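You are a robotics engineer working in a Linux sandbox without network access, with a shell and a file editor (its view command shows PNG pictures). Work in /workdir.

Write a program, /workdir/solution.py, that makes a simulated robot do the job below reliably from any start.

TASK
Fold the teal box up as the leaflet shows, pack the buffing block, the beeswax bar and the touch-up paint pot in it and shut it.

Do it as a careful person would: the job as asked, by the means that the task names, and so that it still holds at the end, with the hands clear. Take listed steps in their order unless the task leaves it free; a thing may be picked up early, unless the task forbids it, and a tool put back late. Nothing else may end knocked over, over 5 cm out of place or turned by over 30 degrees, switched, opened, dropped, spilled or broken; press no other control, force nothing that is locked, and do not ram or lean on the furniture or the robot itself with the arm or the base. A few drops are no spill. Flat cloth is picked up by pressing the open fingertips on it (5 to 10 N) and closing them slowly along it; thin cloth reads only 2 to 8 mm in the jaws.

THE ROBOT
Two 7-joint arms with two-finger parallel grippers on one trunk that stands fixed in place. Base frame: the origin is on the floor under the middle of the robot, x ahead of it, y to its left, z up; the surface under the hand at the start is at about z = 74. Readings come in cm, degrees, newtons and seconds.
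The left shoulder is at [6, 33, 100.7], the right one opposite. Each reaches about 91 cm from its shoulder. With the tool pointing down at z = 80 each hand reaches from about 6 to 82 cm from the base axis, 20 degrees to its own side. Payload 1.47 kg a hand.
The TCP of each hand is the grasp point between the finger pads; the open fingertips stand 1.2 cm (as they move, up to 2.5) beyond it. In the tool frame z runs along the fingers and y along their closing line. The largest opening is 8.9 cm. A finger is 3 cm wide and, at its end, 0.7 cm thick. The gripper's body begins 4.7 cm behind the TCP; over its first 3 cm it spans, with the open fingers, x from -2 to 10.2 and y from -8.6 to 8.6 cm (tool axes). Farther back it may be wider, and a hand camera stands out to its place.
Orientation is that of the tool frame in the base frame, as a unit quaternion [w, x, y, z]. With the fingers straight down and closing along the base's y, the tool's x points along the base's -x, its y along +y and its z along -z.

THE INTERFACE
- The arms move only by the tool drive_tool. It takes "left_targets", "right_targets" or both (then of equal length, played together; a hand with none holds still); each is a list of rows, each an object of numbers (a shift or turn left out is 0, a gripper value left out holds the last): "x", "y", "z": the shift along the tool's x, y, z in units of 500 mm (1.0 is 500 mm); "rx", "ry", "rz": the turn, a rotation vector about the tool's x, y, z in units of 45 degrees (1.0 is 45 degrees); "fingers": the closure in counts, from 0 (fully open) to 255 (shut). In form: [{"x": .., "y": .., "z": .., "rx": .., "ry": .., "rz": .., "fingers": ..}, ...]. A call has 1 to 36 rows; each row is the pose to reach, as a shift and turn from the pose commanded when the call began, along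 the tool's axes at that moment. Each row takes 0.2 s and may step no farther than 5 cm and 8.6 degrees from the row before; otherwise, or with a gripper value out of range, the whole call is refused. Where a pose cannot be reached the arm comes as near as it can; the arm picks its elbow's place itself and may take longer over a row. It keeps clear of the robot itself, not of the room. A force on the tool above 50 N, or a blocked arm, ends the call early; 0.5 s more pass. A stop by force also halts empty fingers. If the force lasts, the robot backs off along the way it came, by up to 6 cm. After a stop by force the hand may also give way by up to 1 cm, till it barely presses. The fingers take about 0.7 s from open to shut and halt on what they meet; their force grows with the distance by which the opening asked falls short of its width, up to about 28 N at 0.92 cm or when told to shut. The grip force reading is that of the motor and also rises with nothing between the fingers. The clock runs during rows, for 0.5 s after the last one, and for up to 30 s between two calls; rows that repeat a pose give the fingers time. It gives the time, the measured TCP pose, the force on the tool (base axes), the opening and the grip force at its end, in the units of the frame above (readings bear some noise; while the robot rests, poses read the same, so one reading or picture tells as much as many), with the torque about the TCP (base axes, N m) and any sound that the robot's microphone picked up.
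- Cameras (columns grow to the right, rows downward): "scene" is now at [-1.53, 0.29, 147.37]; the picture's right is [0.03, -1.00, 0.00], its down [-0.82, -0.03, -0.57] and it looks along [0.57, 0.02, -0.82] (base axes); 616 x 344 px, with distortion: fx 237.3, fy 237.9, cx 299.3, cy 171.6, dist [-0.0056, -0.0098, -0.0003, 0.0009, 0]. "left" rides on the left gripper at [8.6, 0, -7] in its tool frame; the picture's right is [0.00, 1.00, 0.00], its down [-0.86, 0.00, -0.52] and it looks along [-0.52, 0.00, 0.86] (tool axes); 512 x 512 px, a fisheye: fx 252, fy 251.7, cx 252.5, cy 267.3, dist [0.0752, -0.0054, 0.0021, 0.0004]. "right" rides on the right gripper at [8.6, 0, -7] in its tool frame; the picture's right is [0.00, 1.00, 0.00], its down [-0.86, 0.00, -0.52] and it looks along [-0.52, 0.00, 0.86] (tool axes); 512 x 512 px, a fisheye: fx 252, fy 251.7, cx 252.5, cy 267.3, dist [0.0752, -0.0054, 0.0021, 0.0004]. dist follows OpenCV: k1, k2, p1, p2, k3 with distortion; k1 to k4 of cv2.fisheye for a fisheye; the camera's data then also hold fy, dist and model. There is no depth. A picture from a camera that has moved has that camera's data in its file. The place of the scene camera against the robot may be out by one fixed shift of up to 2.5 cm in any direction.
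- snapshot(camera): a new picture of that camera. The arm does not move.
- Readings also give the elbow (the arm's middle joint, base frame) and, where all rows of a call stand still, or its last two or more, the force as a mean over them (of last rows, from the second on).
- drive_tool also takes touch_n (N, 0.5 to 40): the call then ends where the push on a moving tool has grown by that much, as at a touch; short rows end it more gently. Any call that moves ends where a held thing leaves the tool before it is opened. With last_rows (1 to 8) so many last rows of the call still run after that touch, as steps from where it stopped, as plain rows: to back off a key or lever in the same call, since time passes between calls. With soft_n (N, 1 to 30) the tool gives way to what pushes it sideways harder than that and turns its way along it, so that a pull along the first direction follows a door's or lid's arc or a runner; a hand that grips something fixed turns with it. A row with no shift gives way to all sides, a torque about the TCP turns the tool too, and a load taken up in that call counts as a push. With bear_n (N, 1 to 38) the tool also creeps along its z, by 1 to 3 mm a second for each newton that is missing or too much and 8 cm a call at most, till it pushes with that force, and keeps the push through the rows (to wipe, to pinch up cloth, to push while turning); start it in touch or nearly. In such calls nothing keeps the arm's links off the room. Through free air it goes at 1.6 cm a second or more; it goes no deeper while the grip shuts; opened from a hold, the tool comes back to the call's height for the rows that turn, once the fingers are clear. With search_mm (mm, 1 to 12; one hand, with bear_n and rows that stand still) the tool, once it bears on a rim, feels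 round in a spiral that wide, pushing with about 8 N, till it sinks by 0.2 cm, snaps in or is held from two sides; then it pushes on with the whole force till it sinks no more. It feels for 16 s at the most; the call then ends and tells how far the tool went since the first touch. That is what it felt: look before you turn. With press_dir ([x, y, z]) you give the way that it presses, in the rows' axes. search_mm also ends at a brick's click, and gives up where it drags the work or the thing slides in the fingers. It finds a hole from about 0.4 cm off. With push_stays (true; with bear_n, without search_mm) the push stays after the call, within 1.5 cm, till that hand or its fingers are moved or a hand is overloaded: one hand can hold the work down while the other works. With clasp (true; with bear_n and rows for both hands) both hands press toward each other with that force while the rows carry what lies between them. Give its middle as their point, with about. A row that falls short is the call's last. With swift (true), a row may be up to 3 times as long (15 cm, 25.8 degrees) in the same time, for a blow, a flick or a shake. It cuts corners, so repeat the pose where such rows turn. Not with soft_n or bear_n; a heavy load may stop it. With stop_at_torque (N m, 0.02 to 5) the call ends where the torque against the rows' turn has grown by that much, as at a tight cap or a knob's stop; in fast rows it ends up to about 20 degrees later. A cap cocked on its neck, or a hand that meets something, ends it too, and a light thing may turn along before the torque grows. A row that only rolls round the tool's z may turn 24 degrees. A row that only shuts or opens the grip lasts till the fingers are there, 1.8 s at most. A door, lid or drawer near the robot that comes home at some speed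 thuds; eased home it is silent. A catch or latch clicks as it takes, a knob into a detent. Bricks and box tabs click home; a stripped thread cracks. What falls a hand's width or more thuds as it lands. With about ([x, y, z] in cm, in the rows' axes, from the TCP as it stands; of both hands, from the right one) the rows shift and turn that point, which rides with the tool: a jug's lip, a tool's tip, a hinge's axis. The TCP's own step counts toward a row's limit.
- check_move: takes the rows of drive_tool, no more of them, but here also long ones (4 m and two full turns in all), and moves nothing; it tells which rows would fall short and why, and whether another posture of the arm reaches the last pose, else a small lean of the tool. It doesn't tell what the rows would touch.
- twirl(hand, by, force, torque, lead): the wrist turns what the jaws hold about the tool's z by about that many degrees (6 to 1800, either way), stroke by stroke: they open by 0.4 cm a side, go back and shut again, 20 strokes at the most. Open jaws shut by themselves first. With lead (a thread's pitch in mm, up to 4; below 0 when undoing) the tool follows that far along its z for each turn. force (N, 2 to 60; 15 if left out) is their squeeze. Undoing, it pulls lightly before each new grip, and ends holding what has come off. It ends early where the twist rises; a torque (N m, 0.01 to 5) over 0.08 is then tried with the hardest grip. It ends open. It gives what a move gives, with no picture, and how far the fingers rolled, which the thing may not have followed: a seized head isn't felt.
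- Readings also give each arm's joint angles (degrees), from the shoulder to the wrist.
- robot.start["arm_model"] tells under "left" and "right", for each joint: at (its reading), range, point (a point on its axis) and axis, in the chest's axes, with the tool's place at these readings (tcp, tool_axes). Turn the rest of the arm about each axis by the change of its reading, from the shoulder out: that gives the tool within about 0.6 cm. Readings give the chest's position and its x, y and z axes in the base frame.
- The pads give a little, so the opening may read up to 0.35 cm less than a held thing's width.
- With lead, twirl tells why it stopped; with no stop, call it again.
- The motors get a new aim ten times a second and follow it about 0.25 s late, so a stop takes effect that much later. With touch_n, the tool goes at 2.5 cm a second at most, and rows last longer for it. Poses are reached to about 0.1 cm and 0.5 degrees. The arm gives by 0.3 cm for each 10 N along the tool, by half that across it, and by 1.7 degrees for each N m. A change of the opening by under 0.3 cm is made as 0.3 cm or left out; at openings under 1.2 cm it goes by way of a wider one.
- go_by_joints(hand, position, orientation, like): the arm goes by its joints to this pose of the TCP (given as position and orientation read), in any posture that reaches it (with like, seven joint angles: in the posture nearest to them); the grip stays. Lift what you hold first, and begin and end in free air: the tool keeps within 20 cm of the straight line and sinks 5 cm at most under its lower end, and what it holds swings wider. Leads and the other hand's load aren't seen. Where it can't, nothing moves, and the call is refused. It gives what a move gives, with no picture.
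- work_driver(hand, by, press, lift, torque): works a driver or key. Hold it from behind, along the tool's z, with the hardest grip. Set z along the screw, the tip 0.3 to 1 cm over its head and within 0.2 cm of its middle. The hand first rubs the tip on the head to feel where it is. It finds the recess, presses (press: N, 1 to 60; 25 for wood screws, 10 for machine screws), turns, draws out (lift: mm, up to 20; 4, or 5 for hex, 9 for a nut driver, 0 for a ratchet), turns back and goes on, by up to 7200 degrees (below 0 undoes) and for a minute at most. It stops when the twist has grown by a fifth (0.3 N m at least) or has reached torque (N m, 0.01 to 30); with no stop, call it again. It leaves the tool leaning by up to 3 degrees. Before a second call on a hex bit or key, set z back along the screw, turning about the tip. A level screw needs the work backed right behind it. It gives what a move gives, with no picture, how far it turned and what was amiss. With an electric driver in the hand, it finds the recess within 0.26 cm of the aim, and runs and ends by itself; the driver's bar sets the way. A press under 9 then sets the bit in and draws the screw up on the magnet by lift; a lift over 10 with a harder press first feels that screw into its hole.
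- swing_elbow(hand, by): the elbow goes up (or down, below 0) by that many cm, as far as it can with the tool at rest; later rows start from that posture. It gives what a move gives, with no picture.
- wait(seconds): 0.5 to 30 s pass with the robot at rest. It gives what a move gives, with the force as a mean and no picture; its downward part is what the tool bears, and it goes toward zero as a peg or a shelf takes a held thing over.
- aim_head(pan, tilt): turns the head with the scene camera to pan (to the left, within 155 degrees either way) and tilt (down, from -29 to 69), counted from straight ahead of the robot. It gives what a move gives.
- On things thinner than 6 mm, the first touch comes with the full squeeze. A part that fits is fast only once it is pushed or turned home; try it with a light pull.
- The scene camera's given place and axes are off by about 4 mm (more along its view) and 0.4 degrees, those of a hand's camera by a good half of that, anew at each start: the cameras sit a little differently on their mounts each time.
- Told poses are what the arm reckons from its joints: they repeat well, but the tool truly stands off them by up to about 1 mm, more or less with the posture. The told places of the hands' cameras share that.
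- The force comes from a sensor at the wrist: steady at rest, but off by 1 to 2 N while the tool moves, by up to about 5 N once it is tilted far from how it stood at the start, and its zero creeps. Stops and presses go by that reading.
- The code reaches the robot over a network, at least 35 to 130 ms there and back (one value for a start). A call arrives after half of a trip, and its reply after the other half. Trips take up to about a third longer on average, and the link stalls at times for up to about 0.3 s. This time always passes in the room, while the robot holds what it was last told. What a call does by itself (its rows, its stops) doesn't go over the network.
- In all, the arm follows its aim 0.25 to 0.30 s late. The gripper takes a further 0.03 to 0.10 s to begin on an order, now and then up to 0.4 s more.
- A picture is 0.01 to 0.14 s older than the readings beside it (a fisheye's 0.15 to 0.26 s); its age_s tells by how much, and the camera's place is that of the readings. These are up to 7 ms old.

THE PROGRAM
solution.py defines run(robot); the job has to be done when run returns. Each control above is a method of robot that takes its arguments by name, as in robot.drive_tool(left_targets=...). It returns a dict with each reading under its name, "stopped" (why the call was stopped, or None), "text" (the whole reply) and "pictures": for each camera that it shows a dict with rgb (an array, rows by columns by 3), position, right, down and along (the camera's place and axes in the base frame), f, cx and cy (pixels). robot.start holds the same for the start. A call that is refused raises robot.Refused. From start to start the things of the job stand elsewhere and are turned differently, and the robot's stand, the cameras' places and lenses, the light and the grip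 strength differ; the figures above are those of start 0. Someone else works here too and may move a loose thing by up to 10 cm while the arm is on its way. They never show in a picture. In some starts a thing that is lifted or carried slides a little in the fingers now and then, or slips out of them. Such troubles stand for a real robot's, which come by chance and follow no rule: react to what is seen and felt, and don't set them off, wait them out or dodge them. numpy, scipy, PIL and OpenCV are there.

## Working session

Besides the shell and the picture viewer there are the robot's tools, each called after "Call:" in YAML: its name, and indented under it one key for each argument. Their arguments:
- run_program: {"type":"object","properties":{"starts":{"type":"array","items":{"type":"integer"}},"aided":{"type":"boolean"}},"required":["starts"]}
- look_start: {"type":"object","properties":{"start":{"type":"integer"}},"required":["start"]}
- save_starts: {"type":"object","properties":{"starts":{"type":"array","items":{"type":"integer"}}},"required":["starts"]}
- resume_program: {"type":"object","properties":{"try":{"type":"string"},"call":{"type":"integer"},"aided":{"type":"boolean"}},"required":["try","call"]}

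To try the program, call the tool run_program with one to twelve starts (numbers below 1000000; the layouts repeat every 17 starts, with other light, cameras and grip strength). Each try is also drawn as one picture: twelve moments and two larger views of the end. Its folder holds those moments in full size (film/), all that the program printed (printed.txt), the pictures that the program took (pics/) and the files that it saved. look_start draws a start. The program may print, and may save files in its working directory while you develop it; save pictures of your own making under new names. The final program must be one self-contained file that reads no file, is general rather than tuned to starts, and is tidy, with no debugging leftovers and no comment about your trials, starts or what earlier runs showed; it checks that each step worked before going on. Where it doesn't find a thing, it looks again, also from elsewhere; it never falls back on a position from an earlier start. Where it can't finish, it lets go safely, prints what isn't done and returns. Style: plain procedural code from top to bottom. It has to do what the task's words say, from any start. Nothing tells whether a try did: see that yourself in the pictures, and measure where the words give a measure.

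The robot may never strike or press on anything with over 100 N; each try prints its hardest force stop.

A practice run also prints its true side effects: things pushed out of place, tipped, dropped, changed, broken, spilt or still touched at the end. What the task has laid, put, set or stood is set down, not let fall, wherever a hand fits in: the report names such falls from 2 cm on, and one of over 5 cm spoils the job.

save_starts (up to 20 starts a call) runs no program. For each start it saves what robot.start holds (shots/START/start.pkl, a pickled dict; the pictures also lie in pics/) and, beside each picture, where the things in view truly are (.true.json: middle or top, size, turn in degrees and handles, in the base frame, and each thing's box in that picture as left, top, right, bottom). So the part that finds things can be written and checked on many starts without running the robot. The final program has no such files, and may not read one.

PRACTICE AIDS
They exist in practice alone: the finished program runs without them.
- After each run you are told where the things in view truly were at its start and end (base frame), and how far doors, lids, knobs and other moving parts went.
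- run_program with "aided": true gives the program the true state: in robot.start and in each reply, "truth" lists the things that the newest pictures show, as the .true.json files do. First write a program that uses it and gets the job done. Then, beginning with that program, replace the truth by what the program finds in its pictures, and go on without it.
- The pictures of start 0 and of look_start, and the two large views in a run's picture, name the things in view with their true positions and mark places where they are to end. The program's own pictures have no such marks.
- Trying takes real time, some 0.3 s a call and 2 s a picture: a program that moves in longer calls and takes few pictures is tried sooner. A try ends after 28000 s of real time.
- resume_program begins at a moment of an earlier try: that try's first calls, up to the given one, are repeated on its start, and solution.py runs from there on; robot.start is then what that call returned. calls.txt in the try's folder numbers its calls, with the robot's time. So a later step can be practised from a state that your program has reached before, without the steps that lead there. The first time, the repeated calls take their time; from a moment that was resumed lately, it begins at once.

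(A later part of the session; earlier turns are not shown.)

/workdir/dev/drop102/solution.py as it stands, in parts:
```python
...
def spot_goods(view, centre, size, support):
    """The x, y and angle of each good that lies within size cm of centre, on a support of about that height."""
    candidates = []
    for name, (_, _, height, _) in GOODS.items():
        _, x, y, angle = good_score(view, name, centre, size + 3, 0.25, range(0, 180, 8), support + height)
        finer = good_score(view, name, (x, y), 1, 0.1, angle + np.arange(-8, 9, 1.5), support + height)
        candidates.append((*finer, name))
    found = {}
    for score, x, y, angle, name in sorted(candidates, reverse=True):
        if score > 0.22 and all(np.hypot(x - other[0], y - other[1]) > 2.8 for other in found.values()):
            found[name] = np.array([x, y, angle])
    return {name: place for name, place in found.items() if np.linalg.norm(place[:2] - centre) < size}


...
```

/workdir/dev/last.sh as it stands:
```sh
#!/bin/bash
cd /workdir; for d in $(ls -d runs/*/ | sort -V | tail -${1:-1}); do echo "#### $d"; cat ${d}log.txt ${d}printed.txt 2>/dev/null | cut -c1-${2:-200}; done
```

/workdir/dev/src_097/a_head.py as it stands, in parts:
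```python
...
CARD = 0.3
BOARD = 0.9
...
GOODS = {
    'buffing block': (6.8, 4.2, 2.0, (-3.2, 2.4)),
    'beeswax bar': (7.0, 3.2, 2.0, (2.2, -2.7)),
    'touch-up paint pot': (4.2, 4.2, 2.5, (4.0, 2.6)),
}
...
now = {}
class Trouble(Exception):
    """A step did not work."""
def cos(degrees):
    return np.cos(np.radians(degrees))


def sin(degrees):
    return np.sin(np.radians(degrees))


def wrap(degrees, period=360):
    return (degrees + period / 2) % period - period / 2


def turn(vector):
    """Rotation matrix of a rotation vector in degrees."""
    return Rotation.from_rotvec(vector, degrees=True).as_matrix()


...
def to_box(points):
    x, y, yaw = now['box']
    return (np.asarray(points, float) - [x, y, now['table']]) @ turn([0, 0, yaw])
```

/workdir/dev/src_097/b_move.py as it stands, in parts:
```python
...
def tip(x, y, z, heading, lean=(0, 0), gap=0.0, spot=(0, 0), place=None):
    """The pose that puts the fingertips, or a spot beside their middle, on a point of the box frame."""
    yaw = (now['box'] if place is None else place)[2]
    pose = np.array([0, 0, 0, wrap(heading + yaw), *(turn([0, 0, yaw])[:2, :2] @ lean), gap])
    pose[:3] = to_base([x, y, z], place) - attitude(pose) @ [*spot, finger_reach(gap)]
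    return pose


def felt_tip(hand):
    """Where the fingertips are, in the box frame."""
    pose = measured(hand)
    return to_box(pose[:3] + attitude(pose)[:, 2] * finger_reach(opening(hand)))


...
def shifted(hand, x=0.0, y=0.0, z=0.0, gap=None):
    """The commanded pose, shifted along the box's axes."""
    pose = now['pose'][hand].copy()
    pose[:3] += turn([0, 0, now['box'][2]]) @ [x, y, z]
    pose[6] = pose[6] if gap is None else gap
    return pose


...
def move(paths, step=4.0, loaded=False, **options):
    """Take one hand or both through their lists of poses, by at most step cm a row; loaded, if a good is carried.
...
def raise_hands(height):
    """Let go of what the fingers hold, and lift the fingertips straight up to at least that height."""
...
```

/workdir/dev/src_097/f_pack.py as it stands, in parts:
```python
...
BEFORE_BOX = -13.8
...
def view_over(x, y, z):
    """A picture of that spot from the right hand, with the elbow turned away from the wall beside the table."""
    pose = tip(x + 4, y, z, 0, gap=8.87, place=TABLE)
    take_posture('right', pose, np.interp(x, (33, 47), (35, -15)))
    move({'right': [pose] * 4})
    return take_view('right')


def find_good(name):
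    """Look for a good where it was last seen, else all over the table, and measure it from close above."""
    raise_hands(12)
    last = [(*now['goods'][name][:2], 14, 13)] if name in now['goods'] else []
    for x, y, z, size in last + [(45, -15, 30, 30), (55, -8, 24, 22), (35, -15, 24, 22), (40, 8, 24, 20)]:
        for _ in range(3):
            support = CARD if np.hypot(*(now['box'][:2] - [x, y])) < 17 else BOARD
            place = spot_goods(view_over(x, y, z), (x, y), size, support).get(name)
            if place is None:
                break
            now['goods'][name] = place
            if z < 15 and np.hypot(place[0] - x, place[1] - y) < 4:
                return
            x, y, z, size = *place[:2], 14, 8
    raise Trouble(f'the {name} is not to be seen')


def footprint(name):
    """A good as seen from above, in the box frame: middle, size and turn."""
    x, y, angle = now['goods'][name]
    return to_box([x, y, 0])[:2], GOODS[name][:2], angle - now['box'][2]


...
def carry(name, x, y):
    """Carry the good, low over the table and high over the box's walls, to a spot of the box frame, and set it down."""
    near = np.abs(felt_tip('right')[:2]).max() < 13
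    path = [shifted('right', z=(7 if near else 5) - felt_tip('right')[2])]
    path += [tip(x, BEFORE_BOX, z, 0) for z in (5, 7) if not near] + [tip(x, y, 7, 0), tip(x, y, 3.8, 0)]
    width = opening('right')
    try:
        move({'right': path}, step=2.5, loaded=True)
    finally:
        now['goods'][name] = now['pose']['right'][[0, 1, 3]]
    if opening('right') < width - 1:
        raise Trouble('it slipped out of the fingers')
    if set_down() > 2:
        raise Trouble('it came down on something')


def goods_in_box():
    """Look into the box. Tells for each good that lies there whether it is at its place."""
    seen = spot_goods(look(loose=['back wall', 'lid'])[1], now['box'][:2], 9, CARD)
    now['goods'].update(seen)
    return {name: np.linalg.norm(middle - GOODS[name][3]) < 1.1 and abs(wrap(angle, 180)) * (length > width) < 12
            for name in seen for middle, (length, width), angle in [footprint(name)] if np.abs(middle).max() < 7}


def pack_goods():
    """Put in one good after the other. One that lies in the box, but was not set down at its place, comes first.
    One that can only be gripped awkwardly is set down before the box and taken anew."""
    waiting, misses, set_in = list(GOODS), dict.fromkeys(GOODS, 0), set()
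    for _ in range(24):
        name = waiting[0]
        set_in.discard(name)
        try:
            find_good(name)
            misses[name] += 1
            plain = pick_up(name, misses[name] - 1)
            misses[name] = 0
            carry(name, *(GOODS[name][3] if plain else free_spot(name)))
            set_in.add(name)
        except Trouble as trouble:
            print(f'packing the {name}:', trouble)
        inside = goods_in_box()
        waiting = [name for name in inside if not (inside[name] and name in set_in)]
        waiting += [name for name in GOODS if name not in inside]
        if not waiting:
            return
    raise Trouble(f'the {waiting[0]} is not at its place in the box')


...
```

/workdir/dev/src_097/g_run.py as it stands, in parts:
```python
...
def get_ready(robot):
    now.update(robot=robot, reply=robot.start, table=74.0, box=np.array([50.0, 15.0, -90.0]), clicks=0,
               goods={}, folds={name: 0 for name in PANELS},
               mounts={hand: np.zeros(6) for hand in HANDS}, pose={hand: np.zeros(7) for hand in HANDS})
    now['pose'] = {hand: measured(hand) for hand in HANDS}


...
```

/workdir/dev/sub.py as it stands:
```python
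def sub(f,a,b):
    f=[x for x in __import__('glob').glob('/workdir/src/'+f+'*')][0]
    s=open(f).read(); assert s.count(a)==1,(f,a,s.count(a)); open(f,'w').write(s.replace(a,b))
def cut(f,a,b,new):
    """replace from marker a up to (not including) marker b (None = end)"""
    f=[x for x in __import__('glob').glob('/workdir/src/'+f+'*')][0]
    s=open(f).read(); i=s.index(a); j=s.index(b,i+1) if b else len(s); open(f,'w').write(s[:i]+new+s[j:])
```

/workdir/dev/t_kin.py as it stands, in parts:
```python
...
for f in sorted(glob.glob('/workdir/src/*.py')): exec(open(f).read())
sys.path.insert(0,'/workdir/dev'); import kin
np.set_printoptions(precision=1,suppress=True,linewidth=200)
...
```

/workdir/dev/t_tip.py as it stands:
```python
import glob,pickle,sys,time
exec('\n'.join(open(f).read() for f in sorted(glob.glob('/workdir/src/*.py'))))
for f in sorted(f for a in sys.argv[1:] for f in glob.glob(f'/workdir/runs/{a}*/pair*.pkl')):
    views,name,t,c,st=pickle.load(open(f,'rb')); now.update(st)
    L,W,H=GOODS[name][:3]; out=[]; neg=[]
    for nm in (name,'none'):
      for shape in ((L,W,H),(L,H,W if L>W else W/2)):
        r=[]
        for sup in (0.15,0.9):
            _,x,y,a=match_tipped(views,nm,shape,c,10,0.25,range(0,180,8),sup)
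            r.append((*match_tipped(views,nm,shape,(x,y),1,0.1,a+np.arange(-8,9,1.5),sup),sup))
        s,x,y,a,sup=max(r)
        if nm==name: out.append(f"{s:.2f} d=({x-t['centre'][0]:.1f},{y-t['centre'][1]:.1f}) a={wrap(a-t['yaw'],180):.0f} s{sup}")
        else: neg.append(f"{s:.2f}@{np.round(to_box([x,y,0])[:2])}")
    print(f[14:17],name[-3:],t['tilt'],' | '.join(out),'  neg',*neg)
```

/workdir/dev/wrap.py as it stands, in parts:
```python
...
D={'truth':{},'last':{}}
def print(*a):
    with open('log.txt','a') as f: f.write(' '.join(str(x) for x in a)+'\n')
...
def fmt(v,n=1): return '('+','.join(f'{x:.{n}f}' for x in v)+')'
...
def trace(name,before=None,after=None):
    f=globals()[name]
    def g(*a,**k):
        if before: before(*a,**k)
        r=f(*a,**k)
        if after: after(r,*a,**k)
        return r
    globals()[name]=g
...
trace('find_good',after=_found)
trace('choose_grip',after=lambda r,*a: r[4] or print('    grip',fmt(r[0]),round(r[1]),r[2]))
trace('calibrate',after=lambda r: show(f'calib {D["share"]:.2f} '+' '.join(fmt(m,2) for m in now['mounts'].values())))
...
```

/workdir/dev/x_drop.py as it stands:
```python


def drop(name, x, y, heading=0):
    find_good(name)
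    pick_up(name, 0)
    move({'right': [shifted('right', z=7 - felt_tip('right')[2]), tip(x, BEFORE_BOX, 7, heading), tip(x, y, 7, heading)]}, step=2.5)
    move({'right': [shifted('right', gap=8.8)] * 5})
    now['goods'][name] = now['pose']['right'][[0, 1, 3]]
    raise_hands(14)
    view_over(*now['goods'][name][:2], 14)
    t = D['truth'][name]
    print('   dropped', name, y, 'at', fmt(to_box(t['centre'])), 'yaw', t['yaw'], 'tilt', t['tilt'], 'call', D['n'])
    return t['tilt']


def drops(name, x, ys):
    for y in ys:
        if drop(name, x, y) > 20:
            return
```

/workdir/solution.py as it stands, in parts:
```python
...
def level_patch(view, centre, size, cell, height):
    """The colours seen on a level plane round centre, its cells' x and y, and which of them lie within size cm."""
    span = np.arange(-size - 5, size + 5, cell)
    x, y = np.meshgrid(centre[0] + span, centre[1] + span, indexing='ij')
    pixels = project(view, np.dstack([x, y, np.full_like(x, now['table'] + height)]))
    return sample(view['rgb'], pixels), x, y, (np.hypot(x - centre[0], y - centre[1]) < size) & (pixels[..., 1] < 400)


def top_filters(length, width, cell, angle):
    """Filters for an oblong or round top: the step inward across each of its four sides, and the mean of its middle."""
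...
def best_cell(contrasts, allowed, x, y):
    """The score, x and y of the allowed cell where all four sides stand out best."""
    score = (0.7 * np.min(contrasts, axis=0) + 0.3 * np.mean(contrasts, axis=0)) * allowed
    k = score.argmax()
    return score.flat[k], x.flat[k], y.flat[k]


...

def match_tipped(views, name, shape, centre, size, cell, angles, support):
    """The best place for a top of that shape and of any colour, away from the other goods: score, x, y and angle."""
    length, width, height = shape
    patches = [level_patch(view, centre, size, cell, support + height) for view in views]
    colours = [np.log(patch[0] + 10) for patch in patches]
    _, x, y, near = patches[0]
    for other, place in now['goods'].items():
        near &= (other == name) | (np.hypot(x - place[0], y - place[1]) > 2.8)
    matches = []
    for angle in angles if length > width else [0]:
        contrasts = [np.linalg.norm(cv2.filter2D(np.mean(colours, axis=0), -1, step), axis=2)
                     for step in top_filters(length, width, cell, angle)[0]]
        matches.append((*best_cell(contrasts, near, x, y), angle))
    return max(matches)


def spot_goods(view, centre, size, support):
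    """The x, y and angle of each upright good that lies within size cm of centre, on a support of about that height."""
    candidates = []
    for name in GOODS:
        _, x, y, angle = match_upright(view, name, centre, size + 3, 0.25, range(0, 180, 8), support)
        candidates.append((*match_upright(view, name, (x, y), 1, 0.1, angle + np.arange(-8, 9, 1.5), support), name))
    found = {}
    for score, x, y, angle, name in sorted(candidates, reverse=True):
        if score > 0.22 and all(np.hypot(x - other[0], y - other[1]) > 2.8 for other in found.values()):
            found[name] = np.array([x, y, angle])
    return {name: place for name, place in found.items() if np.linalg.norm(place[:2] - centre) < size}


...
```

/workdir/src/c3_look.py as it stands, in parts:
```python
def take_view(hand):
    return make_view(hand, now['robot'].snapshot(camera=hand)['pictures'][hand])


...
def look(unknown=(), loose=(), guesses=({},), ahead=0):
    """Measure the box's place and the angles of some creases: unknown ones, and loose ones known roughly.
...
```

```bash
cd /workdir && cat > /tmp/ed.py <<'EOF'
import sys; sys.path.insert(0,'/workdir/dev')
from sub import *
cut('c2',"def match_tipped","def spot_goods",'''def match_tipped(views, shape, centre, size, cell, angles, support):
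    """The best place for a top of that shape and of any colour but teal, alike in both views: score, x, y and angle."""
    length, width, height = shape
    (first, x, y, near), (second, *_) = (level_patch(view, centre, size, cell, support + height) for view in views)
    colour = np.log(first + 10) / 2 + np.log(second + 10) / 2
    unlike = np.linalg.norm(np.log(first + 10) - np.log(second + 10), axis=2)
    for other, (ox, oy, angle) in now['goods'].items():
        u, v = (x - ox) * cos(angle) + (y - oy) * sin(angle), (y - oy) * cos(angle) - (x - ox) * sin(angle)
        near &= (other == NAME) | (abs(u) > GOODS[other][0] / 2 + 0.8) | (abs(v) > GOODS[other][1] / 2 + 0.8)
    matches = []
    for angle in angles if length > width else [0]:
        steps, core = top_filters(length, width, cell, angle)
        is_teal = cv2.filter2D(colour[..., 2] - colour[..., 0], -1, core) > 0.3
        contrasts = [np.tanh(np.linalg.norm(cv2.filter2D(colour, -1, step), axis=2)) for step in steps]
        matches.append((*best_cell(contrasts - PEN * cv2.filter2D(unlike, -1, core), near & ~is_teal, x, y), angle))
    return max(matches)


''')
EOF
python3 /tmp/ed.py; sed -i 's/match_tipped(views,nm,/match_tipped(views,/g; s/    for nm in (name,.none.):/    for nm in (name,"none"):\n      NAME=nm/' dev/t_tip.py; sed -i 's/^for f in sorted/PEN=float(sys.argv.pop(1))\nfor f in sorted/' dev/t_tip.py; python3 dev/t_tip.py 0 103;  python3 dev/t_tip.py 0.5 103
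```

```text
103 ock 90 0.25 d=(-0.7,1.0) a=2 s0.15 | 0.32 d=(9.3,3.8) a=20 s0.9   neg 0.28@[ 4. -6.] 0.32@[ 5. -5.]
103 ock 90 0.27 d=(8.2,3.8) a=-14 s0.15 | 0.36 d=(9.0,3.8) a=-8 s0.9   neg 0.27@[ 4. -5.] 0.36@[ 4. -5.]
103 ock 90 0.24 d=(6.7,-0.1) a=-2 s0.9 | 0.52 d=(-0.2,0.0) a=2 s0.15   neg 0.24@[ 2. -9.] 0.26@[ 0. -7.]
103 bar 180 0.81 d=(-0.1,0.1) a=-0 s0.15 | 0.47 d=(-0.9,0.1) a=12 s0.9   neg 0.25@[ 6. -5.] 0.29@[ 7. -5.]
103 bar 180 0.86 d=(-0.1,0.1) a=1 s0.15 | 0.46 d=(-0.5,0.2) a=14 s0.15   neg 0.25@[ 4. -5.] 0.26@[ 9. -1.]
103 bar 180 0.82 d=(-0.1,0.1) a=-0 s0.15 | 0.44 d=(0.4,-0.1) a=-12 s0.15   neg 0.30@[ 4. -5.] 0.33@[ 6. -6.]
103 pot 180 0.41 d=(-0.1,0.1) a=-67 s0.15 | 0.33 d=(6.2,7.7) a=72 s0.9   neg 0.22@[ 8. -5.] 0.33@[ 9. -5.]
103 pot 180 0.42 d=(-0.0,0.1) a=-67 s0.15 | 0.32 d=(6.6,8.5) a=-29 s0.15   neg 0.25@[-0. -8.] 0.32@[ 9. -5.]
103 pot 180 0.46 d=(-0.1,0.1) a=-67 s0.15 | 0.28 d=(-2.5,5.0) a=73 s0.9   neg 0.20@[-0. -8.] 0.28@[-0. -8.]
103 ock 90 0.14 d=(7.2,-0.0) a=4 s0.9 | 0.39 d=(-0.1,-0.1) a=2 s0.15   neg 0.14@[ 3. -9.] 0.12@[ 4. -6.]
103 ock 90 0.15 d=(8.2,3.8) a=-14 s0.15 | 0.32 d=(-0.0,-0.1) a=7 s0.15   neg 0.15@[ 4. -5.] 0.14@[ 3. -8.]
103 ock 90 0.15 d=(0.2,0.2) a=2 s0.9 | 0.43 d=(-0.2,-0.2) a=0 s0.15   neg 0.12@[ 2. -9.] 0.17@[ 3. -9.]
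103 bar 180 0.76 d=(-0.1,0.1) a=-0 s0.15 | 0.36 d=(-0.4,0.1) a=12 s0.15   neg 0.10@[ 5. -8.] 0.08@[ 5. -8.]
103 bar 180 0.81 d=(-0.1,0.1) a=1 s0.15 | 0.38 d=(-0.4,0.3) a=14 s0.15   neg 0.14@[ 4. -5.] 0.08@[ 6. -0.]
103 bar 180 0.76 d=(-0.1,0.1) a=-0 s0.15 | 0.34 d=(-0.5,-0.0) a=-12 s0.15   neg 0.14@[ 4. -5.] 0.12@[ 5. -5.]
103 pot 180 0.39 d=(-0.1,0.1) a=-67 s0.15 | 0.20 d=(0.1,-0.0) a=-11 s0.15   neg 0.10@[ 5. -8.] 0.16@[ 4. -6.]
103 pot 180 0.39 d=(-0.0,0.1) a=-67 s0.15 | 0.21 d=(1.6,7.7) a=-89 s0.9   neg 0.04@[ 6. -5.] 0.21@[ 4. -5.]
103 pot 180 0.35 d=(-0.1,0.1) a=-67 s0.15 | 0.17 d=(3.1,2.7) a=-18 s0.15   neg 0.08@[  5. -11.] 0.17@[  5. -10.]
```

```bash
cd /workdir && cat > /tmp/ed.py <<'EOF'
import sys; sys.path.insert(0,'/workdir/dev')
from sub import *
cut('c2',"def match_tipped","def spot_goods",'''def match_tipped(views, name, shape, centre, size, cell, angles):
    """The best place for a top of that length, width and height, of any colour but teal, that is alike in both views
    and off the other goods: score, x, y and angle."""
    length, width, height = shape
    (first, x, y, near), (second, *_) = (level_patch(view, centre, size, cell, height) for view in views)
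    first, second = np.log(first + 10), np.log(second + 10)
    colour, unlike = (first + second) / 2, np.linalg.norm(first - second, axis=2)
    for other, place in now['goods'].items():
        offsets = np.dstack([x - place[0], y - place[1]]) @ turn([0, 0, place[2]])[:2, :2]
        near &= (other == name) | np.any(np.abs(offsets) > np.divide(GOODS[other][:2], 2) + 0.8, axis=2)
    matches = []
    for angle in angles if length > width else [0]:
        steps, core = top_filters(length, width, cell, angle)
        is_teal = cv2.filter2D(colour[..., 2] - colour[..., 0], -1, core) > 0.3
        contrasts = [np.tanh(np.linalg.norm(cv2.filter2D(colour, -1, step), axis=2)) for step in steps]
        matches.append((*best_cell(contrasts - cv2.filter2D(unlike, -1, core) / 2, near & ~is_teal, x, y), angle))
    return max(matches)


''')
cut('f_',"def find_good","def footprint",'''def sight_upright(name, x, y, z, size):
    support = CARD if np.hypot(*(now['box'][:2] - [x, y])) < 17 else BOARD
    return spot_goods(view_over(x, y, z), (x, y), size, support).get(name)


def sight_tipped(name, x, y, z, size):
    """Look from two sides for a good that lies flat with either face up, or on its side, and note how it lies."""
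    views = [view_over(x - 4, y, z)]
    move({'right': [now['pose']['right'] + [0, 0, 0, 165, 0, 0, 0]] * 4})
    views.append(take_view('right'))
    length, width, height, _ = GOODS[name]
    matches = []
    for support in (CARD / 2, BOARD):
        for shape in (length, width, support + height), (length, height, support + width / (1 + (length == width))):
            _, *middle, angle = match_tipped(views, name, shape, (x, y), size, 0.25, range(0, 180, 8))
            matches.append((match_tipped(views, name, shape, middle, 1, 0.1, angle + np.arange(-8, 9, 1.5)), shape))
    (score, *place), shape = max(matches)
    if score < 0.23:
        return None
    now['tipped'][name] = shape
    return np.array(place)


def find_good(name):
    """Look for a good where it was last seen, else all over the table, and measure it from close above.
    If its top is nowhere to be seen, it may have fallen over."""
    raise_hands(12)
    last = [(*now['goods'][name][:2], 14, 13)] if name in now['goods'] else []
    for sight in [sight_tipped] if name in now['tipped'] else [sight_upright, sight_tipped]:
        for x, y, z, size in last + [(45, -15, 30, 30), (55, -8, 24, 22), (35, -15, 24, 22), (40, 8, 24, 20)]:
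            for _ in range(3):
                place = sight(name, x, y, z, size)
                if place is None:
                    break
                now['goods'][name] = place
                if z < 15 and np.hypot(place[0] - x, place[1] - y) < 4:
                    return
                x, y, z, size = *place[:2], 14, 8
    raise Trouble(f'the {name} is not to be seen')


''')
sub('f_',"return to_box([x, y, 0])[:2], GOODS[name][:2], angle","return to_box([x, y, 0])[:2], now['tipped'].get(name, GOODS[name])[:2], angle")
sub('f_','''    """Look into the box. Tells for each good that lies there whether it is at its place."""
    seen = spot_goods(look(loose=['back wall', 'lid'])[1], now['box'][:2], 9, CARD)
''','''    """Look into the box. Tells for each good that lies there whether it is at its place.
    One that has fallen over counts as lying where the hand felt it down."""
    seen = spot_goods(look(loose=['back wall', 'lid'])[1], now['box'][:2], 9, CARD)
    seen.update({name: now['goods'][name] for name in now['tipped']})
''')
sub('g_',"goods={}, folds","goods={}, tipped={}, folds")
s=open('/workdir/dev/wrap.py').read()
if 'sight_tipped' not in s:
    s=s.replace("trace('choose_grip'","trace('sight_tipped',after=lambda r,n,*a: print(f'{D[\"n\"]:3d} tipped?',n[-3:],fmt(a,0),None if r is None else (fmt(r),now['tipped'][n])))\ntrace('choose_grip'")
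    open('/workdir/dev/wrap.py','w').write(s)
EOF
python3 /tmp/ed.py; cat >> dev/x_drop.py <<'EOF'


def slip_at(name, y, heading=0, x=None):
    """make the next plain carry of that good lose it at box y"""
    real = globals()['carry']
    def carry(n, gx, gy):
        if n != name or gy < -10: return real(n, gx, gy)
        globals()['carry'] = real
        gx = gx if x is None else x
        move({'right': [shifted('right', z=7 - felt_tip('right')[2]), tip(gx, BEFORE_BOX, 7, heading), tip(gx, y, 7, heading)]}, step=2.5)
        move({'right': [shifted('right', gap=8.8)] * 5})
        now['goods'][name] = now['pose']['right'][[0, 1, 3]]
        raise Trouble('TEST DROP')
    globals()['carry'] = carry
EOF
sed -i "s/^    real = globals()\['carry'\]/    real = globals()['carry']; done = []/; s/if n != name or gy < -10: return/if n != name or gy < -10 or done: return/; s/^        globals()\['carry'\] = real/        done.append(1)/" dev/x_drop.py
python3 dev/mk2.py 101_start59@256 dev/x_drop.py "slip_at('buffing block',-8);slip_at('beeswax bar',-6.2);slip_at('touch-up paint pot',-8);pack_goods()" "shut_box()"
```

```text
runs/101_start59 256
```

Call:
resume_program:
  try: "runs/101_start59"
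  call: 256
  aided: true

```text
start 59: the program ran to its end; ended at 987 s after 197 calls; force stops 0; side effects: none; picture: runs/104_start59/film.png
truly, at the start (base frame, cm): teal box middle [49.1, 13.9, 74.1], turned 24.0 degrees; buffing block middle [29.2, -27.9, 75.9], turned -76.0 degrees; teal box inside top [49.1, 14.1, 74.3], turned 24.0 degrees; beeswax bar middle [36.7, -25.3, 75.9], turned -65.0 degrees; touch-up paint pot middle [44.3, -22.6, 76.1], turned -71.0 degrees; teal box left side middle [39.0, 9.5, 74.1], turned to 0.0 degrees (shut 90.0, open 0.0); teal box back wall middle [45.2, 22.9, 74.1], turned to -0.0 degrees (shut 90.0, open 0.0); teal box left back ear middle [35.1, 18.4, 74.1], turned to 0.0 degrees (shut 90.0, open 0.0); teal box front wall middle [53.1, 4.9, 74.1], turned to -0.0 degrees (shut 90.0, open 0.0); teal box left front ear middle [43.0, 0.3, 74.1], turned to -0.0 degrees (shut 90.0, open 0.0); teal box wall top middle [54.2, 2.4, 74.1], turned to -0.0 degrees (shut 90.0, open 0.0); teal box right side middle [59.3, 18.4, 74.1], turned to 0.0 degrees (shut 90.0, open 0.0); teal box inner wall middle [55.3, 0.0, 74.1], turned to 0.0 degrees (shut 90.0, open 0.0); small goods board middle [36.7, -25.3, 74.4], turned -71.0 degrees; teal box right back ear middle [55.3, 27.3, 74.1], turned to 0.0 degrees (shut 90.0, open 0.0); teal box lid middle [41.5, 31.5, 74.1], turned to 0.0 degrees (shut 90.0, open 0.0)
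truly, at the end (base frame, cm): teal box wall top middle [39.8, 8.7, 79.0], turned to 85.7 degrees (shut 90.0, open 0.0); teal box lid middle [39.8, 16.5, 78.8], turned to 93.5 degrees (shut 90.0, open 0.0); teal box lid flap middle [39.8, 9.5, 76.7], turned to 86.2 degrees (shut 90.0, open 0.0); teal box inner wall middle [39.8, 9.1, 76.6], turned to 93.5 degrees (shut 90.0, open 0.0); teal box front wall middle [39.8, 8.4, 76.6], turned to 89.4 degrees (shut 90.0, open 0.0); teal box left lid wing middle [31.7, 16.2, 77.0], turned to 93.8 degrees (shut 90.0, open 0.0); teal box left side middle [31.2, 15.8, 76.6], turned to 90.8 degrees (shut 90.0, open 0.0); teal box right side middle [48.5, 15.8, 76.6], turned to 90.4 degrees (shut 90.0, open 0.0); teal box back wall middle [39.8, 23.3, 76.6], turned to 87.5 degrees (shut 90.0, open 0.0); small goods board middle [36.7, -25.3, 74.4], turned -71.0 degrees
truly, parts that move: teal box left side turns from 90 (shut) to 0 (open) degrees: 0 at the start, 0 to 90.8 on the way, 90.8 at the end; teal box back wall turns from 90 (shut) to 0 (open) degrees: -0 at the start, -0 to 90.5 on the way, 87.5 at the end; teal box left back ear turns from 90 (shut) to 0 (open) degrees: 0 at the start, 0 to 90.7 on the way, 89.5 at the end; teal box front wall turns from 90 (shut) to 0 (open) degrees: -0 at the start, -0 to 89.4 on the way, 89.4 at the end; teal box left front ear turns from 90 (shut) to 0 (open) degrees: -0 at the start, -0 to -0 on the way, -0 at the end; teal box wall top turns from 90 (shut) to 0 (open) degrees: -0 at the start, -0 to 85.7 on the way, 85.7 at the end; teal box right side turns from 90 (shut) to 0 (open) degrees: 0 at the start, 0 to 90.6 on the way, 90.4 at the end; teal box inner wall turns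 from 90 (shut) to 0 (open) degrees: 0 at the start, 0 to 93.5 on the way, 93.5 at the end
```

```bash
cd /workdir && dev/last.sh 1 | grep -v " look " | cut -c1-170 | tail -50
```

```text
#### runs/104_start59/
259 find ock (29.3,-27.8,103.5) true (29.2,-27.9,75.9,-76.0,0.0)
packing the buffing block: TEST DROP
   packed  true ock(-6.5,-14.5,1.0)t180
290 tipped? ock (37,8,14,13) ('(33.4,2.0,-0.5)', (6.8, 4.2, 2.15))
295 tipped? ock (33,2,14,8) ('(33.1,1.9,180.0)', (6.8, 4.2, 2.15))
295 find ock (33.1,1.9,180.0) true (33.2,1.9,75.0,-1.0,180.0)
   packed ock+(-3.2,2.4) true ock(-3.0,2.3,1.3)t180
310 find bar (36.8,-25.3,114.5) true (36.7,-25.3,75.9,-65.0,0.0)
packing the beeswax bar: TEST DROP
   packed bar-(-3.0,2.4) ock+(-3.2,2.4) true ock(-3.0,2.3,1.3)t180 bar(2.1,-5.4,1.9)t90
341 tipped? bar (37,19,14,13) ('(41.6,11.3,1.0)', (7.0, 3.2, 2.9))
346 tipped? bar (42,11,14,8) ('(41.7,11.1,2.5)', (7.0, 2.0, 3.35))
346 find bar (41.7,11.1,2.5) true (41.8,11.0,75.9,1.0,90.0)
    grip (2.0,-4.6) -88 7.0
   packed ock+(-3.3,2.3) true ock(-3.1,2.3,1.3)t180 bar(0.6,-13.9,1.6)t90
363 tipped? bar (40,3,14,13) ('(40.3,2.6,89.0)', (7.0, 2.0, 3.35))
363 find bar (40.3,2.6,89.0) true (40.4,2.5,75.6,89.0,90.0)
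   packed ock+(-3.3,2.4) bar+(2.2,-2.6) true ock(-3.1,2.3,1.3)t180 bar(2.2,-2.8,1.9)t90
378 find pot (44.2,-22.5,0.0) true (44.3,-22.6,76.1,-71.0,0.0)
packing the touch-up paint pot: TEST DROP
   packed bar+(2.2,-2.7) ock+(-3.3,2.4) true ock(-3.1,2.3,1.3)t180 bar(2.2,-2.8,1.9)t90 pot(4.1,-15.3,1.2)t180
408 tipped? pot (44,8,14,13) None
413 tipped? pot (45,-15,30,30) ('(43.8,1.1,0.0)', (4.2, 4.2, 2.65))
418 tipped? pot (44,1,14,8) ('(43.8,1.1,0.0)', (4.2, 4.2, 2.65))
418 find pot (43.8,1.1,0.0) true (43.9,1.1,75.2,72.0,180.0)
   packed pot+(4.0,2.6) ock+(-3.3,2.4) bar+(2.2,-2.7) true ock(-3.1,2.3,1.3)t180 bar(2.2,-2.8,1.9)t90 pot(4.0,2.5,1.5)t180
== 430 slip_at (40,16,0)
== 453 shut_bo (40,16,0)
```

```bash
cd /workdir && cat > /tmp/ed.py <<'EOF'
import sys; sys.path.insert(0,'/workdir/dev')
from sub import *
sub('f_','''    """Look into the box. Tells for each good that lies there whether it is at its place.
    One that has fallen over counts as lying where the hand felt it down."""
''','''    """Look into the box. Tells for each good that lies there whether it is at its place."""
''')
sub('f_',"""    seen.update({name: now['goods'][name] for name in now['tipped']})
""","")
sub('c2','''    """The x, y and angle of each upright good that lies within size cm of centre, on a support of about that height."""
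    candidates = []
    for name in GOODS:
''','''    """The x, y and angle of each good that lies within size cm of centre, on a support of about that height.
    One that has fallen over is taken to lie where it was last measured or set down."""
    found = {name: now['goods'][name] for name in now['tipped']}
    candidates = []
    for name in GOODS.keys() - found.keys():
''')
sub('c2',"""    found = {}
    for score""","""    for score""")
sub('f_',"""    length, width, height, _ = GOODS[name]
    matches = []
    for support in (CARD / 2, BOARD):
        for shape in (length, width, support + height), (length, height, support + width / (1 + (length == width))):
""","""    length, width, height, _ = GOODS[name]
    on_side = width if length > width else width / 2
    matches = []
    for support in (CARD / 2, BOARD):
        for shape in (length, width, support + height), (length, height, support + on_side):
""")
EOF
python3 /tmp/ed.py; for r in 088_start28 088_start30 086_start22 086_start25; do grep "raise_b" runs/$r/log.txt | tail -1; done; c=$(grep "== .* raise_b" runs/088_start28/log.txt | tail -1 | cut -d' ' -f2); python3 dev/mk2.py 088_start28@$c dev/x_drop.py "slip_at('buffing block',-6.3,10);slip_at('beeswax bar',-8.2,-15);slip_at('touch-up paint pot',-6.0);pack_goods()" "shut_box()"
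```

```text
== 262 raise_b (40,16,-1)
== 287 raise_b (40,16,0)
== 250 raise_b (40,16,-1)
== 255 raise_b (40,16,0)
runs/088_start28 262
```

Call:
resume_program:
  try: "runs/088_start28"
  call: 262
  aided: true

```text
start 28: the program ran to its end; ended at 1279 s after 333 calls; force stops 0; side effects: care buffer was dropped, not set down; buffing block was let fall 5 cm into its place; picture: runs/105_start28/film.png
truly, at the start (base frame, cm): teal box middle [44.6, 9.3, 74.1], turned -98.0 degrees; buffing block middle [51.2, -14.4, 75.9], turned -176.0 degrees; teal box inside top [44.8, 9.3, 74.3], turned -98.0 degrees; beeswax bar middle [52.5, -22.3, 75.9], turned -165.0 degrees; touch-up paint pot middle [53.8, -30.2, 76.1], turned -171.0 degrees; teal box back wall middle [54.3, 7.9, 74.1], turned to -0.0 degrees (shut 90.0, open 0.0); teal box front wall middle [34.9, 10.7, 74.1], turned to -0.0 degrees (shut 90.0, open 0.0); teal box left side middle [46.2, 20.3, 74.1], turned to 0.0 degrees (shut 90.0, open 0.0); teal box right side middle [43.0, -1.6, 74.1], turned to 0.0 degrees (shut 90.0, open 0.0); teal box wall top middle [32.2, 11.1, 74.1], turned to -0.0 degrees (shut 90.0, open 0.0); teal box left back ear middle [55.9, 18.8, 74.1], turned to 0.0 degrees (shut 90.0, open 0.0); teal box right back ear middle [52.7, -3.0, 74.1], turned to 0.0 degrees (shut 90.0, open 0.0); teal box left front ear middle [36.3, 21.7, 74.1], turned to -0.0 degrees (shut 90.0, open 0.0); teal box right front ear middle [33.1, -0.2, 74.1], turned to -0.0 degrees (shut 90.0, open 0.0); teal box inner wall middle [29.5, 11.5, 74.1], turned to 0.0 degrees (shut 90.0, open 0.0); teal box lid middle [63.5, 6.6, 74.1], turned to 0.0 degrees (shut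 90.0, open 0.0)
truly, at the end (base frame, cm): teal box middle [45.1, 22.1, 74.1], turned 23.0 degrees; buffing block middle [43.6, 16.1, 76.4], turned -153.0 degrees; teal box inside top [45.1, 22.2, 74.3], turned 23.0 degrees; beeswax bar middle [52.5, -22.3, 75.9], turned -165.0 degrees; touch-up paint pot middle [53.8, -30.2, 76.1], turned -171.0 degrees; teal box lid flap middle [36.1, 43.5, 85.8], turned to 61.4 degrees (shut 90.0, open 0.0); teal box right lid wing middle [45.9, 40.5, 82.0], turned to 102.7 degrees (shut 90.0, open 0.0); teal box lid middle [38.4, 38.1, 80.3], turned to -3.0 degrees (shut 90.0, open 0.0); teal box wall top middle [47.9, 15.5, 79.0], turned to 87.9 degrees (shut 90.0, open 0.0); teal box inner wall middle [47.8, 15.9, 76.6], turned to 91.2 degrees (shut 90.0, open 0.0); teal box front wall middle [48.0, 15.2, 76.6], turned to 89.4 degrees (shut 90.0, open 0.0); teal box left side middle [37.2, 18.8, 76.6], turned to 91.6 degrees (shut 90.0, open 0.0); teal box left lid wing middle [31.2, 34.3, 82.0], turned to 93.6 degrees (shut 90.0, open 0.0); teal box left back ear middle [37.0, 26.3, 76.5], turned to 91.0 degrees (shut 90.0, open 0.0); teal box right back ear middle [47.9, 30.9, 76.6], turned to 90.4 degrees (shut 90.0, open 0.0); teal box back wall middle [41.5, 30.8, 75.5], turned to 33.6 degrees (shut 90.0, open 0.0)
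truly, parts that move: teal box back wall turns from 90 (shut) to 0 (open) degrees: -0 at the start, -0.2 to 37.3 on the way, 33.6 at the end; teal box front wall turns from 90 (shut) to 0 (open) degrees: -0 at the start, -0 to 90.5 on the way, 89.4 at the end; teal box left side turns from 90 (shut) to 0 (open) degrees: 0 at the start, 0 to 151 on the way, 91.6 at the end; teal box right side turns from 90 (shut) to 0 (open) degrees: 0 at the start, 0 to 149.4 on the way, 89.9 at the end; teal box wall top turns from 90 (shut) to 0 (open) degrees: -0 at the start, -0 to 98.3 on the way, 87.9 at the end; teal box left back ear turns from 90 (shut) to 0 (open) degrees: 0 at the start, -46.3 to 172 on the way, 91 at the end; teal box right back ear turns from 90 (shut) to 0 (open) degrees: 0 at the start, -40.2 to 172 on the way, 90.4 at the end; teal box left front ear turns from 90 (shut) to 0 (open) degrees: -0 at the start, -46.4 to 170.8 on the way, 89.6 at the end
```

```bash
cd /workdir && dev/last.sh 1 | grep -v " look " | cut -c1-150 | tail -50;  python3 dev/mk2.py 086_start22@250 dev/x_drop.py "slip_at('buffing block',-7.1,5);slip_at('beeswax bar',-7.0,80);slip_at('touch-up paint pot',-8.5);pack_goods()" "shut_box()"
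```

```text
469 find ock (41.2,15.0,25.5) true (41.3,14.8,76.4,-156.0,90.0)
    grip (-5.4,-4.9) 6 2.0
packing the buffing block: it is not between the fingers
   packed ock-(-3.6,-4.7) true ock(-3.6,-5.0,2.4)t90
482 tipped? ock (41,15,14,13) ('(41.2,15.0,25.0)', (6.8, 2.0, 4.3500000000000005))
482 find ock (41.2,15.0,25.0) true (41.3,14.8,76.4,-156.0,90.0)
    grip (-3.7,-4.1) -84 6.8
packing the buffing block: it is not between the fingers
   packed ock-(-3.6,-4.8) true ock(-3.6,-5.0,2.4)t90
495 tipped? ock (41,15,14,13) ('(41.2,15.0,26.5)', (6.8, 2.0, 4.3500000000000005))
495 find ock (41.2,15.0,26.5) true (41.3,14.8,76.4,-156.0,90.0)
    grip (-3.6,-4.8) -83 6.8
packing the buffing block: it is not between the fingers
   packed ock-(-3.6,-4.7) true ock(-3.6,-5.0,2.4)t90
508 tipped? ock (41,15,14,13) ('(41.2,14.9,26.5)', (6.8, 2.0, 4.3500000000000005))
508 find ock (41.2,14.9,26.5) true (41.3,14.8,76.4,-156.0,90.0)
    grip (-3.6,-5.4) -83 6.8
packing the buffing block: it is not between the fingers
   ! 512 stopped in row 3 (right hand): the held thing left the tool;  (0,0,0) (1,2,-0)
   packed ock-(-6.2,-5.2) true ock(-3.7,-5.0,2.4)t90
522 tipped? ock (41,15,14,13) ('(43.4,16.3,30.0)', (6.8, 2.0, 4.3500000000000005))
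522 find ock (43.4,16.3,30.0) true (43.5,16.1,76.4,-153.0,90.0)
    grip (-3.8,-4.2) -83 6.8
packing the buffing block: it is not between the fingers
   packed ock-(-3.7,-4.8) true ock(-3.6,-5.0,2.4)t90
535 tipped? ock (43,16,14,13) ('(43.4,16.3,28.5)', (6.8, 2.0, 4.3500000000000005))
535 find ock (43.4,16.3,28.5) true (43.5,16.1,76.4,-153.0,90.0)
    grip (-3.7,-4.8) -84 6.8
packing the buffing block: it is not between the fingers
   packed ock-(-3.7,-4.8) true ock(-3.6,-5.0,2.4)t90
548 tipped? ock (43,16,14,13) ('(43.4,16.3,28.5)', (6.8, 2.0, 4.3500000000000005))
548 find ock (43.4,16.3,28.5) true (43.5,16.1,76.4,-153.0,90.0)
packing the buffing block: it is not between the fingers
   packed ock-(-3.7,-4.8) true ock(-3.6,-5.0,2.4)t90
561 tipped? ock (43,16,14,13) ('(43.5,16.3,30.0)', (6.8, 2.0, 4.3500000000000005))
561 find ock (43.5,16.3,30.0) true (43.5,16.1,76.4,-153.0,90.0)
    grip (-3.6,-4.8) -83 6.8
packing the buffing block: it is not between the fingers
   packed ock-(-3.6,-4.9) true ock(-3.6,-5.0,2.4)t90
574 tipped? ock (43,16,14,13) ('(43.4,16.3,30.0)', (6.8, 2.0, 4.3500000000000005))
574 find ock (43.4,16.3,30.0) true (43.5,16.1,76.4,-153.0,90.0)
packing the buffing block: it is not between the fingers
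   packed ock-(-3.7,-4.8) true ock(-3.6,-5.0,2.4)t90
587 tipped? ock (43,16,14,13) ('(43.4,16.4,30.0)', (6.8, 2.0, 4.3500000000000005))
587 find ock (43.4,16.4,30.0) true (43.5,16.1,76.4,-153.0,90.0)
    grip (-1.9,-4.5) 7 2.0
packing the buffing block: it is not between the fingers
   packed ock-(-3.7,-4.7) true ock(-3.6,-5.0,2.4)t90
FAILED 595 Trouble('the buffing block is not at its place in the box') ['pack_goods']
[[-25.6, -11.8, 1.5, 132.9, 12.3, 64.5, 59.9], [51.1, 17.6, -1.6, 101.1, 10.9, 52.5, 133.5]]
runs/086_start22 250
```

Call:
resume_program:
  try: "runs/086_start22"
  call: 250
  aided: true

```text
start 22: the program ran to its end; ended at 2922 s after 990 calls; force stops 0; side effects: none; picture: runs/106_start22/film.png
truly, at the start (base frame, cm): teal box middle [51.9, 8.9, 74.1], turned -82.0 degrees; buffing block middle [55.2, -26.8, 75.9], turned -26.0 degrees; teal box inside top [52.0, 8.9, 74.3], turned -82.0 degrees; beeswax bar middle [58.0, -19.3, 75.9], turned -15.0 degrees; touch-up paint pot middle [60.8, -11.8, 76.1], turned -21.0 degrees; small goods board middle [58.0, -19.3, 74.4], turned -21.0 degrees; teal box left front ear middle [40.4, 18.4, 74.1], turned to -0.0 degrees (shut 90.0, open 0.0); teal box left side middle [50.3, 19.8, 74.1], turned to 0.0 degrees (shut 90.0, open 0.0); teal box front wall middle [42.1, 7.5, 74.1], turned to -0.0 degrees (shut 90.0, open 0.0); teal box wall top middle [39.4, 7.1, 74.1], turned to -0.0 degrees (shut 90.0, open 0.0); teal box right front ear middle [43.5, -3.5, 74.1], turned to -0.0 degrees (shut 90.0, open 0.0); teal box inner wall middle [36.7, 6.7, 74.1], turned to 0.0 degrees (shut 90.0, open 0.0); teal box right side middle [53.4, -2.1, 74.1], turned to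 0.0 degrees (shut 90.0, open 0.0); teal box left back ear middle [60.0, 21.1, 74.1], turned to 0.0 degrees (shut 90.0, open 0.0); teal box back wall middle [61.6, 10.2, 74.1], turned to -0.0 degrees (shut 90.0, open 0.0); teal box right back ear middle [63.1, -0.7, 74.1], turned to 0.0 degrees (shut 90.0, open 0.0)
truly, at the end (base frame, cm): teal box middle [40.5, 16.3, 74.1], turned -1.0 degrees; buffing block middle [37.2, 18.9, 75.3], turned -2.0 degrees; teal box inside top [40.5, 16.4, 74.3], turned -1.0 degrees; beeswax bar middle [42.4, 9.3, 80.2], turned 78.0 degrees; touch-up paint pot middle [60.8, -11.8, 76.1], turned -21.0 degrees; teal box lid flap middle [41.0, 39.3, 86.4], turned to 52.9 degrees (shut 90.0, open 0.0); teal box lid middle [40.8, 33.3, 80.8], turned to -5.1 degrees (shut 90.0, open 0.0); teal box wall top middle [40.3, 9.2, 79.0], turned to 84.5 degrees (shut 90.0, open 0.0); teal box left lid wing middle [32.7, 32.8, 82.5], turned to 92.9 degrees (shut 90.0, open 0.0); teal box right lid wing middle [48.6, 32.5, 82.4], turned to 103.0 degrees (shut 90.0, open 0.0); teal box inner wall middle [40.3, 9.6, 76.7], turned to 94.6 degrees (shut 90.0, open 0.0); teal box front wall middle [40.3, 8.8, 76.6], turned to 89.4 degrees (shut 90.0, open 0.0); teal box right side middle [49.1, 16.1, 76.6], turned to 91.4 degrees (shut 90.0, open 0.0); teal box left side middle [31.8, 16.5, 76.6], turned to 89.2 degrees (shut 90.0, open 0.0); teal box back wall middle [40.7, 25.6, 75.6], turned to 37.4 degrees (shut 90.0, open 0.0); teal box left back ear middle [34.6, 23.4, 76.6], turned to 90.9 degrees (shut 90.0, open 0.0)
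truly, parts that move: teal box left front ear turns from 90 (shut) to 0 (open) degrees: -0 at the start, -27.9 to 168.5 on the way, 89.6 at the end; teal box left side turns from 90 (shut) to 0 (open) degrees: 0 at the start, 0 to 146.7 on the way, 89.2 at the end; teal box front wall turns from 90 (shut) to 0 (open) degrees: -0 at the start, -0 to 90.5 on the way, 89.4 at the end; teal box wall top turns from 90 (shut) to 0 (open) degrees: -0 at the start, -0 to 98.6 on the way, 84.5 at the end; teal box right front ear turns from 90 (shut) to 0 (open) degrees: -0 at the start, -52.8 to 170 on the way, 89.6 at the end; teal box inner wall turns from 90 (shut) to 0 (open) degrees: 0 at the start, -0.3 to 109 on the way, 94.6 at the end; teal box right side turns from 90 (shut) to 0 (open) degrees: 0 at the start, 0 to 152.8 on the way, 91.4 at the end; teal box left back ear turns from 90 (shut) to 0 (open) degrees: 0 at the start, -27.9 to 172 on the way, 90.9 at the end
```

```bash
cd /workdir && dev/last.sh 1 | grep -v " look " | cut -c1-150 | head -50
```

```text
#### runs/106_start22/
253 find ock (55.2,-26.8,154.5) true (55.2,-26.8,75.9,-26.0,0.0)
packing the buffing block: TEST DROP
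   packed  true ock(-2.9,-15.3,1.0)t180
283 tipped? ock (37,9,14,13) ('(37.1,1.2,177.0)', (6.8, 4.2, 2.15))
288 tipped? ock (37,1,14,8) ('(37.2,1.1,-0.5)', (6.8, 4.2, 2.15))
288 find ock (37.2,1.1,-0.5) true (37.1,1.1,75.0,0.0,180.0)
   packed ock+(-3.2,2.4) true ock(-3.2,2.5,1.3)t180
303 find bar (58.0,-19.3,166.0) true (58.0,-19.3,75.9,-15.0,0.0)
packing the beeswax bar: TEST DROP
   packed ock+(-3.2,2.4) bar-(3.3,-2.8) true ock(-3.2,2.5,1.3)t180 bar(2.2,-7.0,6.2)t6
333 tipped? bar (44,13,14,13) None
338 tipped? bar (45,-15,30,30) None
343 tipped? bar (55,-8,24,22) None
348 tipped? bar (35,-15,24,22) None
353 tipped? bar (40,8,24,20) None
packing the beeswax bar: the beeswax bar is not to be seen
   packed ock+(-3.2,2.4) bar-(3.3,-2.9) true ock(-3.2,2.5,1.3)t180 bar(2.2,-7.0,6.2)t6
377 tipped? bar (44,13,14,13) None
382 tipped? bar (45,-15,30,30) None
387 tipped? bar (55,-8,24,22) None
392 tipped? bar (35,-15,24,22) None
397 tipped? bar (40,8,24,20) None
packing the beeswax bar: the beeswax bar is not to be seen
   packed ock+(-3.2,2.4) bar-(3.3,-2.9) true ock(-3.2,2.5,1.3)t180 bar(2.2,-7.0,6.2)t6
421 tipped? bar (44,13,14,13) None
426 tipped? bar (45,-15,30,30) None
431 tipped? bar (55,-8,24,22) None
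436 tipped? bar (35,-15,24,22) None
441 tipped? bar (40,8,24,20) None
packing the beeswax bar: the beeswax bar is not to be seen
   packed ock+(-3.2,2.4) bar-(3.4,-2.9) true ock(-3.2,2.5,1.3)t180 bar(2.2,-7.0,6.2)t6
465 tipped? bar (44,13,14,13) None
470 tipped? bar (45,-15,30,30) None
475 tipped? bar (55,-8,24,22) None
480 tipped? bar (35,-15,24,22) None
485 tipped? bar (40,8,24,20) None
packing the beeswax bar: the beeswax bar is not to be seen
   packed ock+(-3.2,2.4) bar-(3.5,-2.9) true ock(-3.2,2.5,1.3)t180 bar(2.2,-7.0,6.2)t6
509 tipped? bar (44,13,14,13) None
514 tipped? bar (45,-15,30,30) None
519 tipped? bar (55,-8,24,22) None
524 tipped? bar (35,-15,24,22) None
529 tipped? bar (40,8,24,20) None
packing the beeswax bar: the beeswax bar is not to be seen
   packed ock+(-3.2,2.4) bar-(3.4,-2.9) true ock(-3.2,2.5,1.3)t180 bar(2.2,-7.0,6.2)t6
553 tipped? bar (44,13,14,13) None
558 tipped? bar (45,-15,30,30) None
563 tipped? bar (55,-8,24,22) None
568 tipped? bar (35,-15,24,22) None
```

```bash
cd /workdir && cat > /tmp/ed.py <<'EOF'
import sys; sys.path.insert(0,'/workdir/dev')
from sub import *
sub('f_','''    """Carry the good, low over the table and high over the box's walls, to a spot of the box frame, and set it down."""
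''','''    """Carry the good, low over the table and then over the middle of the front wall, and set it down at x, y."""
''')
sub('f_',"""    path += [tip(x, BEFORE_BOX, z, 0) for z in (5, 7) if not near] + [tip(x, y, 7, 0), tip(x, y, 3.8, 0)]
""","""    path += [tip(0, BEFORE_BOX, z, 0) for z in (5, 7) if not near]
    path += [tip(0, y, 7, 0), tip(x, y, 7, 0), tip(x, y, 3.8, 0)]
""")
sub('f_',"for _ in range(24):","for _ in range(16):")
s=open('/workdir/dev/x_drop.py').read()
i=s.index("        gx = gx if x is None"); j=s.index("        now['goods'][name] = now['pose']",i)
s=s[:i]+"""        move({'right': [shifted('right', z=7 - felt_tip('right')[2]), tip(0, BEFORE_BOX, 7, heading), tip(0, y - 1, 7, heading)]}, step=2.5)
        move({'right': [np.array([*tip(0, y - 1 + k, 7, heading)[:6], 8.8]) for k in (1, 2, 3)]}, step=2.5)
"""+s[j:]
open('/workdir/dev/x_drop.py','w').write(s)
EOF
python3 /tmp/ed.py; python3 dev/mk2.py 088_start28@262 dev/x_drop.py "slip_at('buffing block',-6.6,5);slip_at('beeswax bar',-8.0,-5);slip_at('touch-up paint pot',-6.0);pack_goods()" "shut_box()"
```

```text
runs/088_start28 262
```

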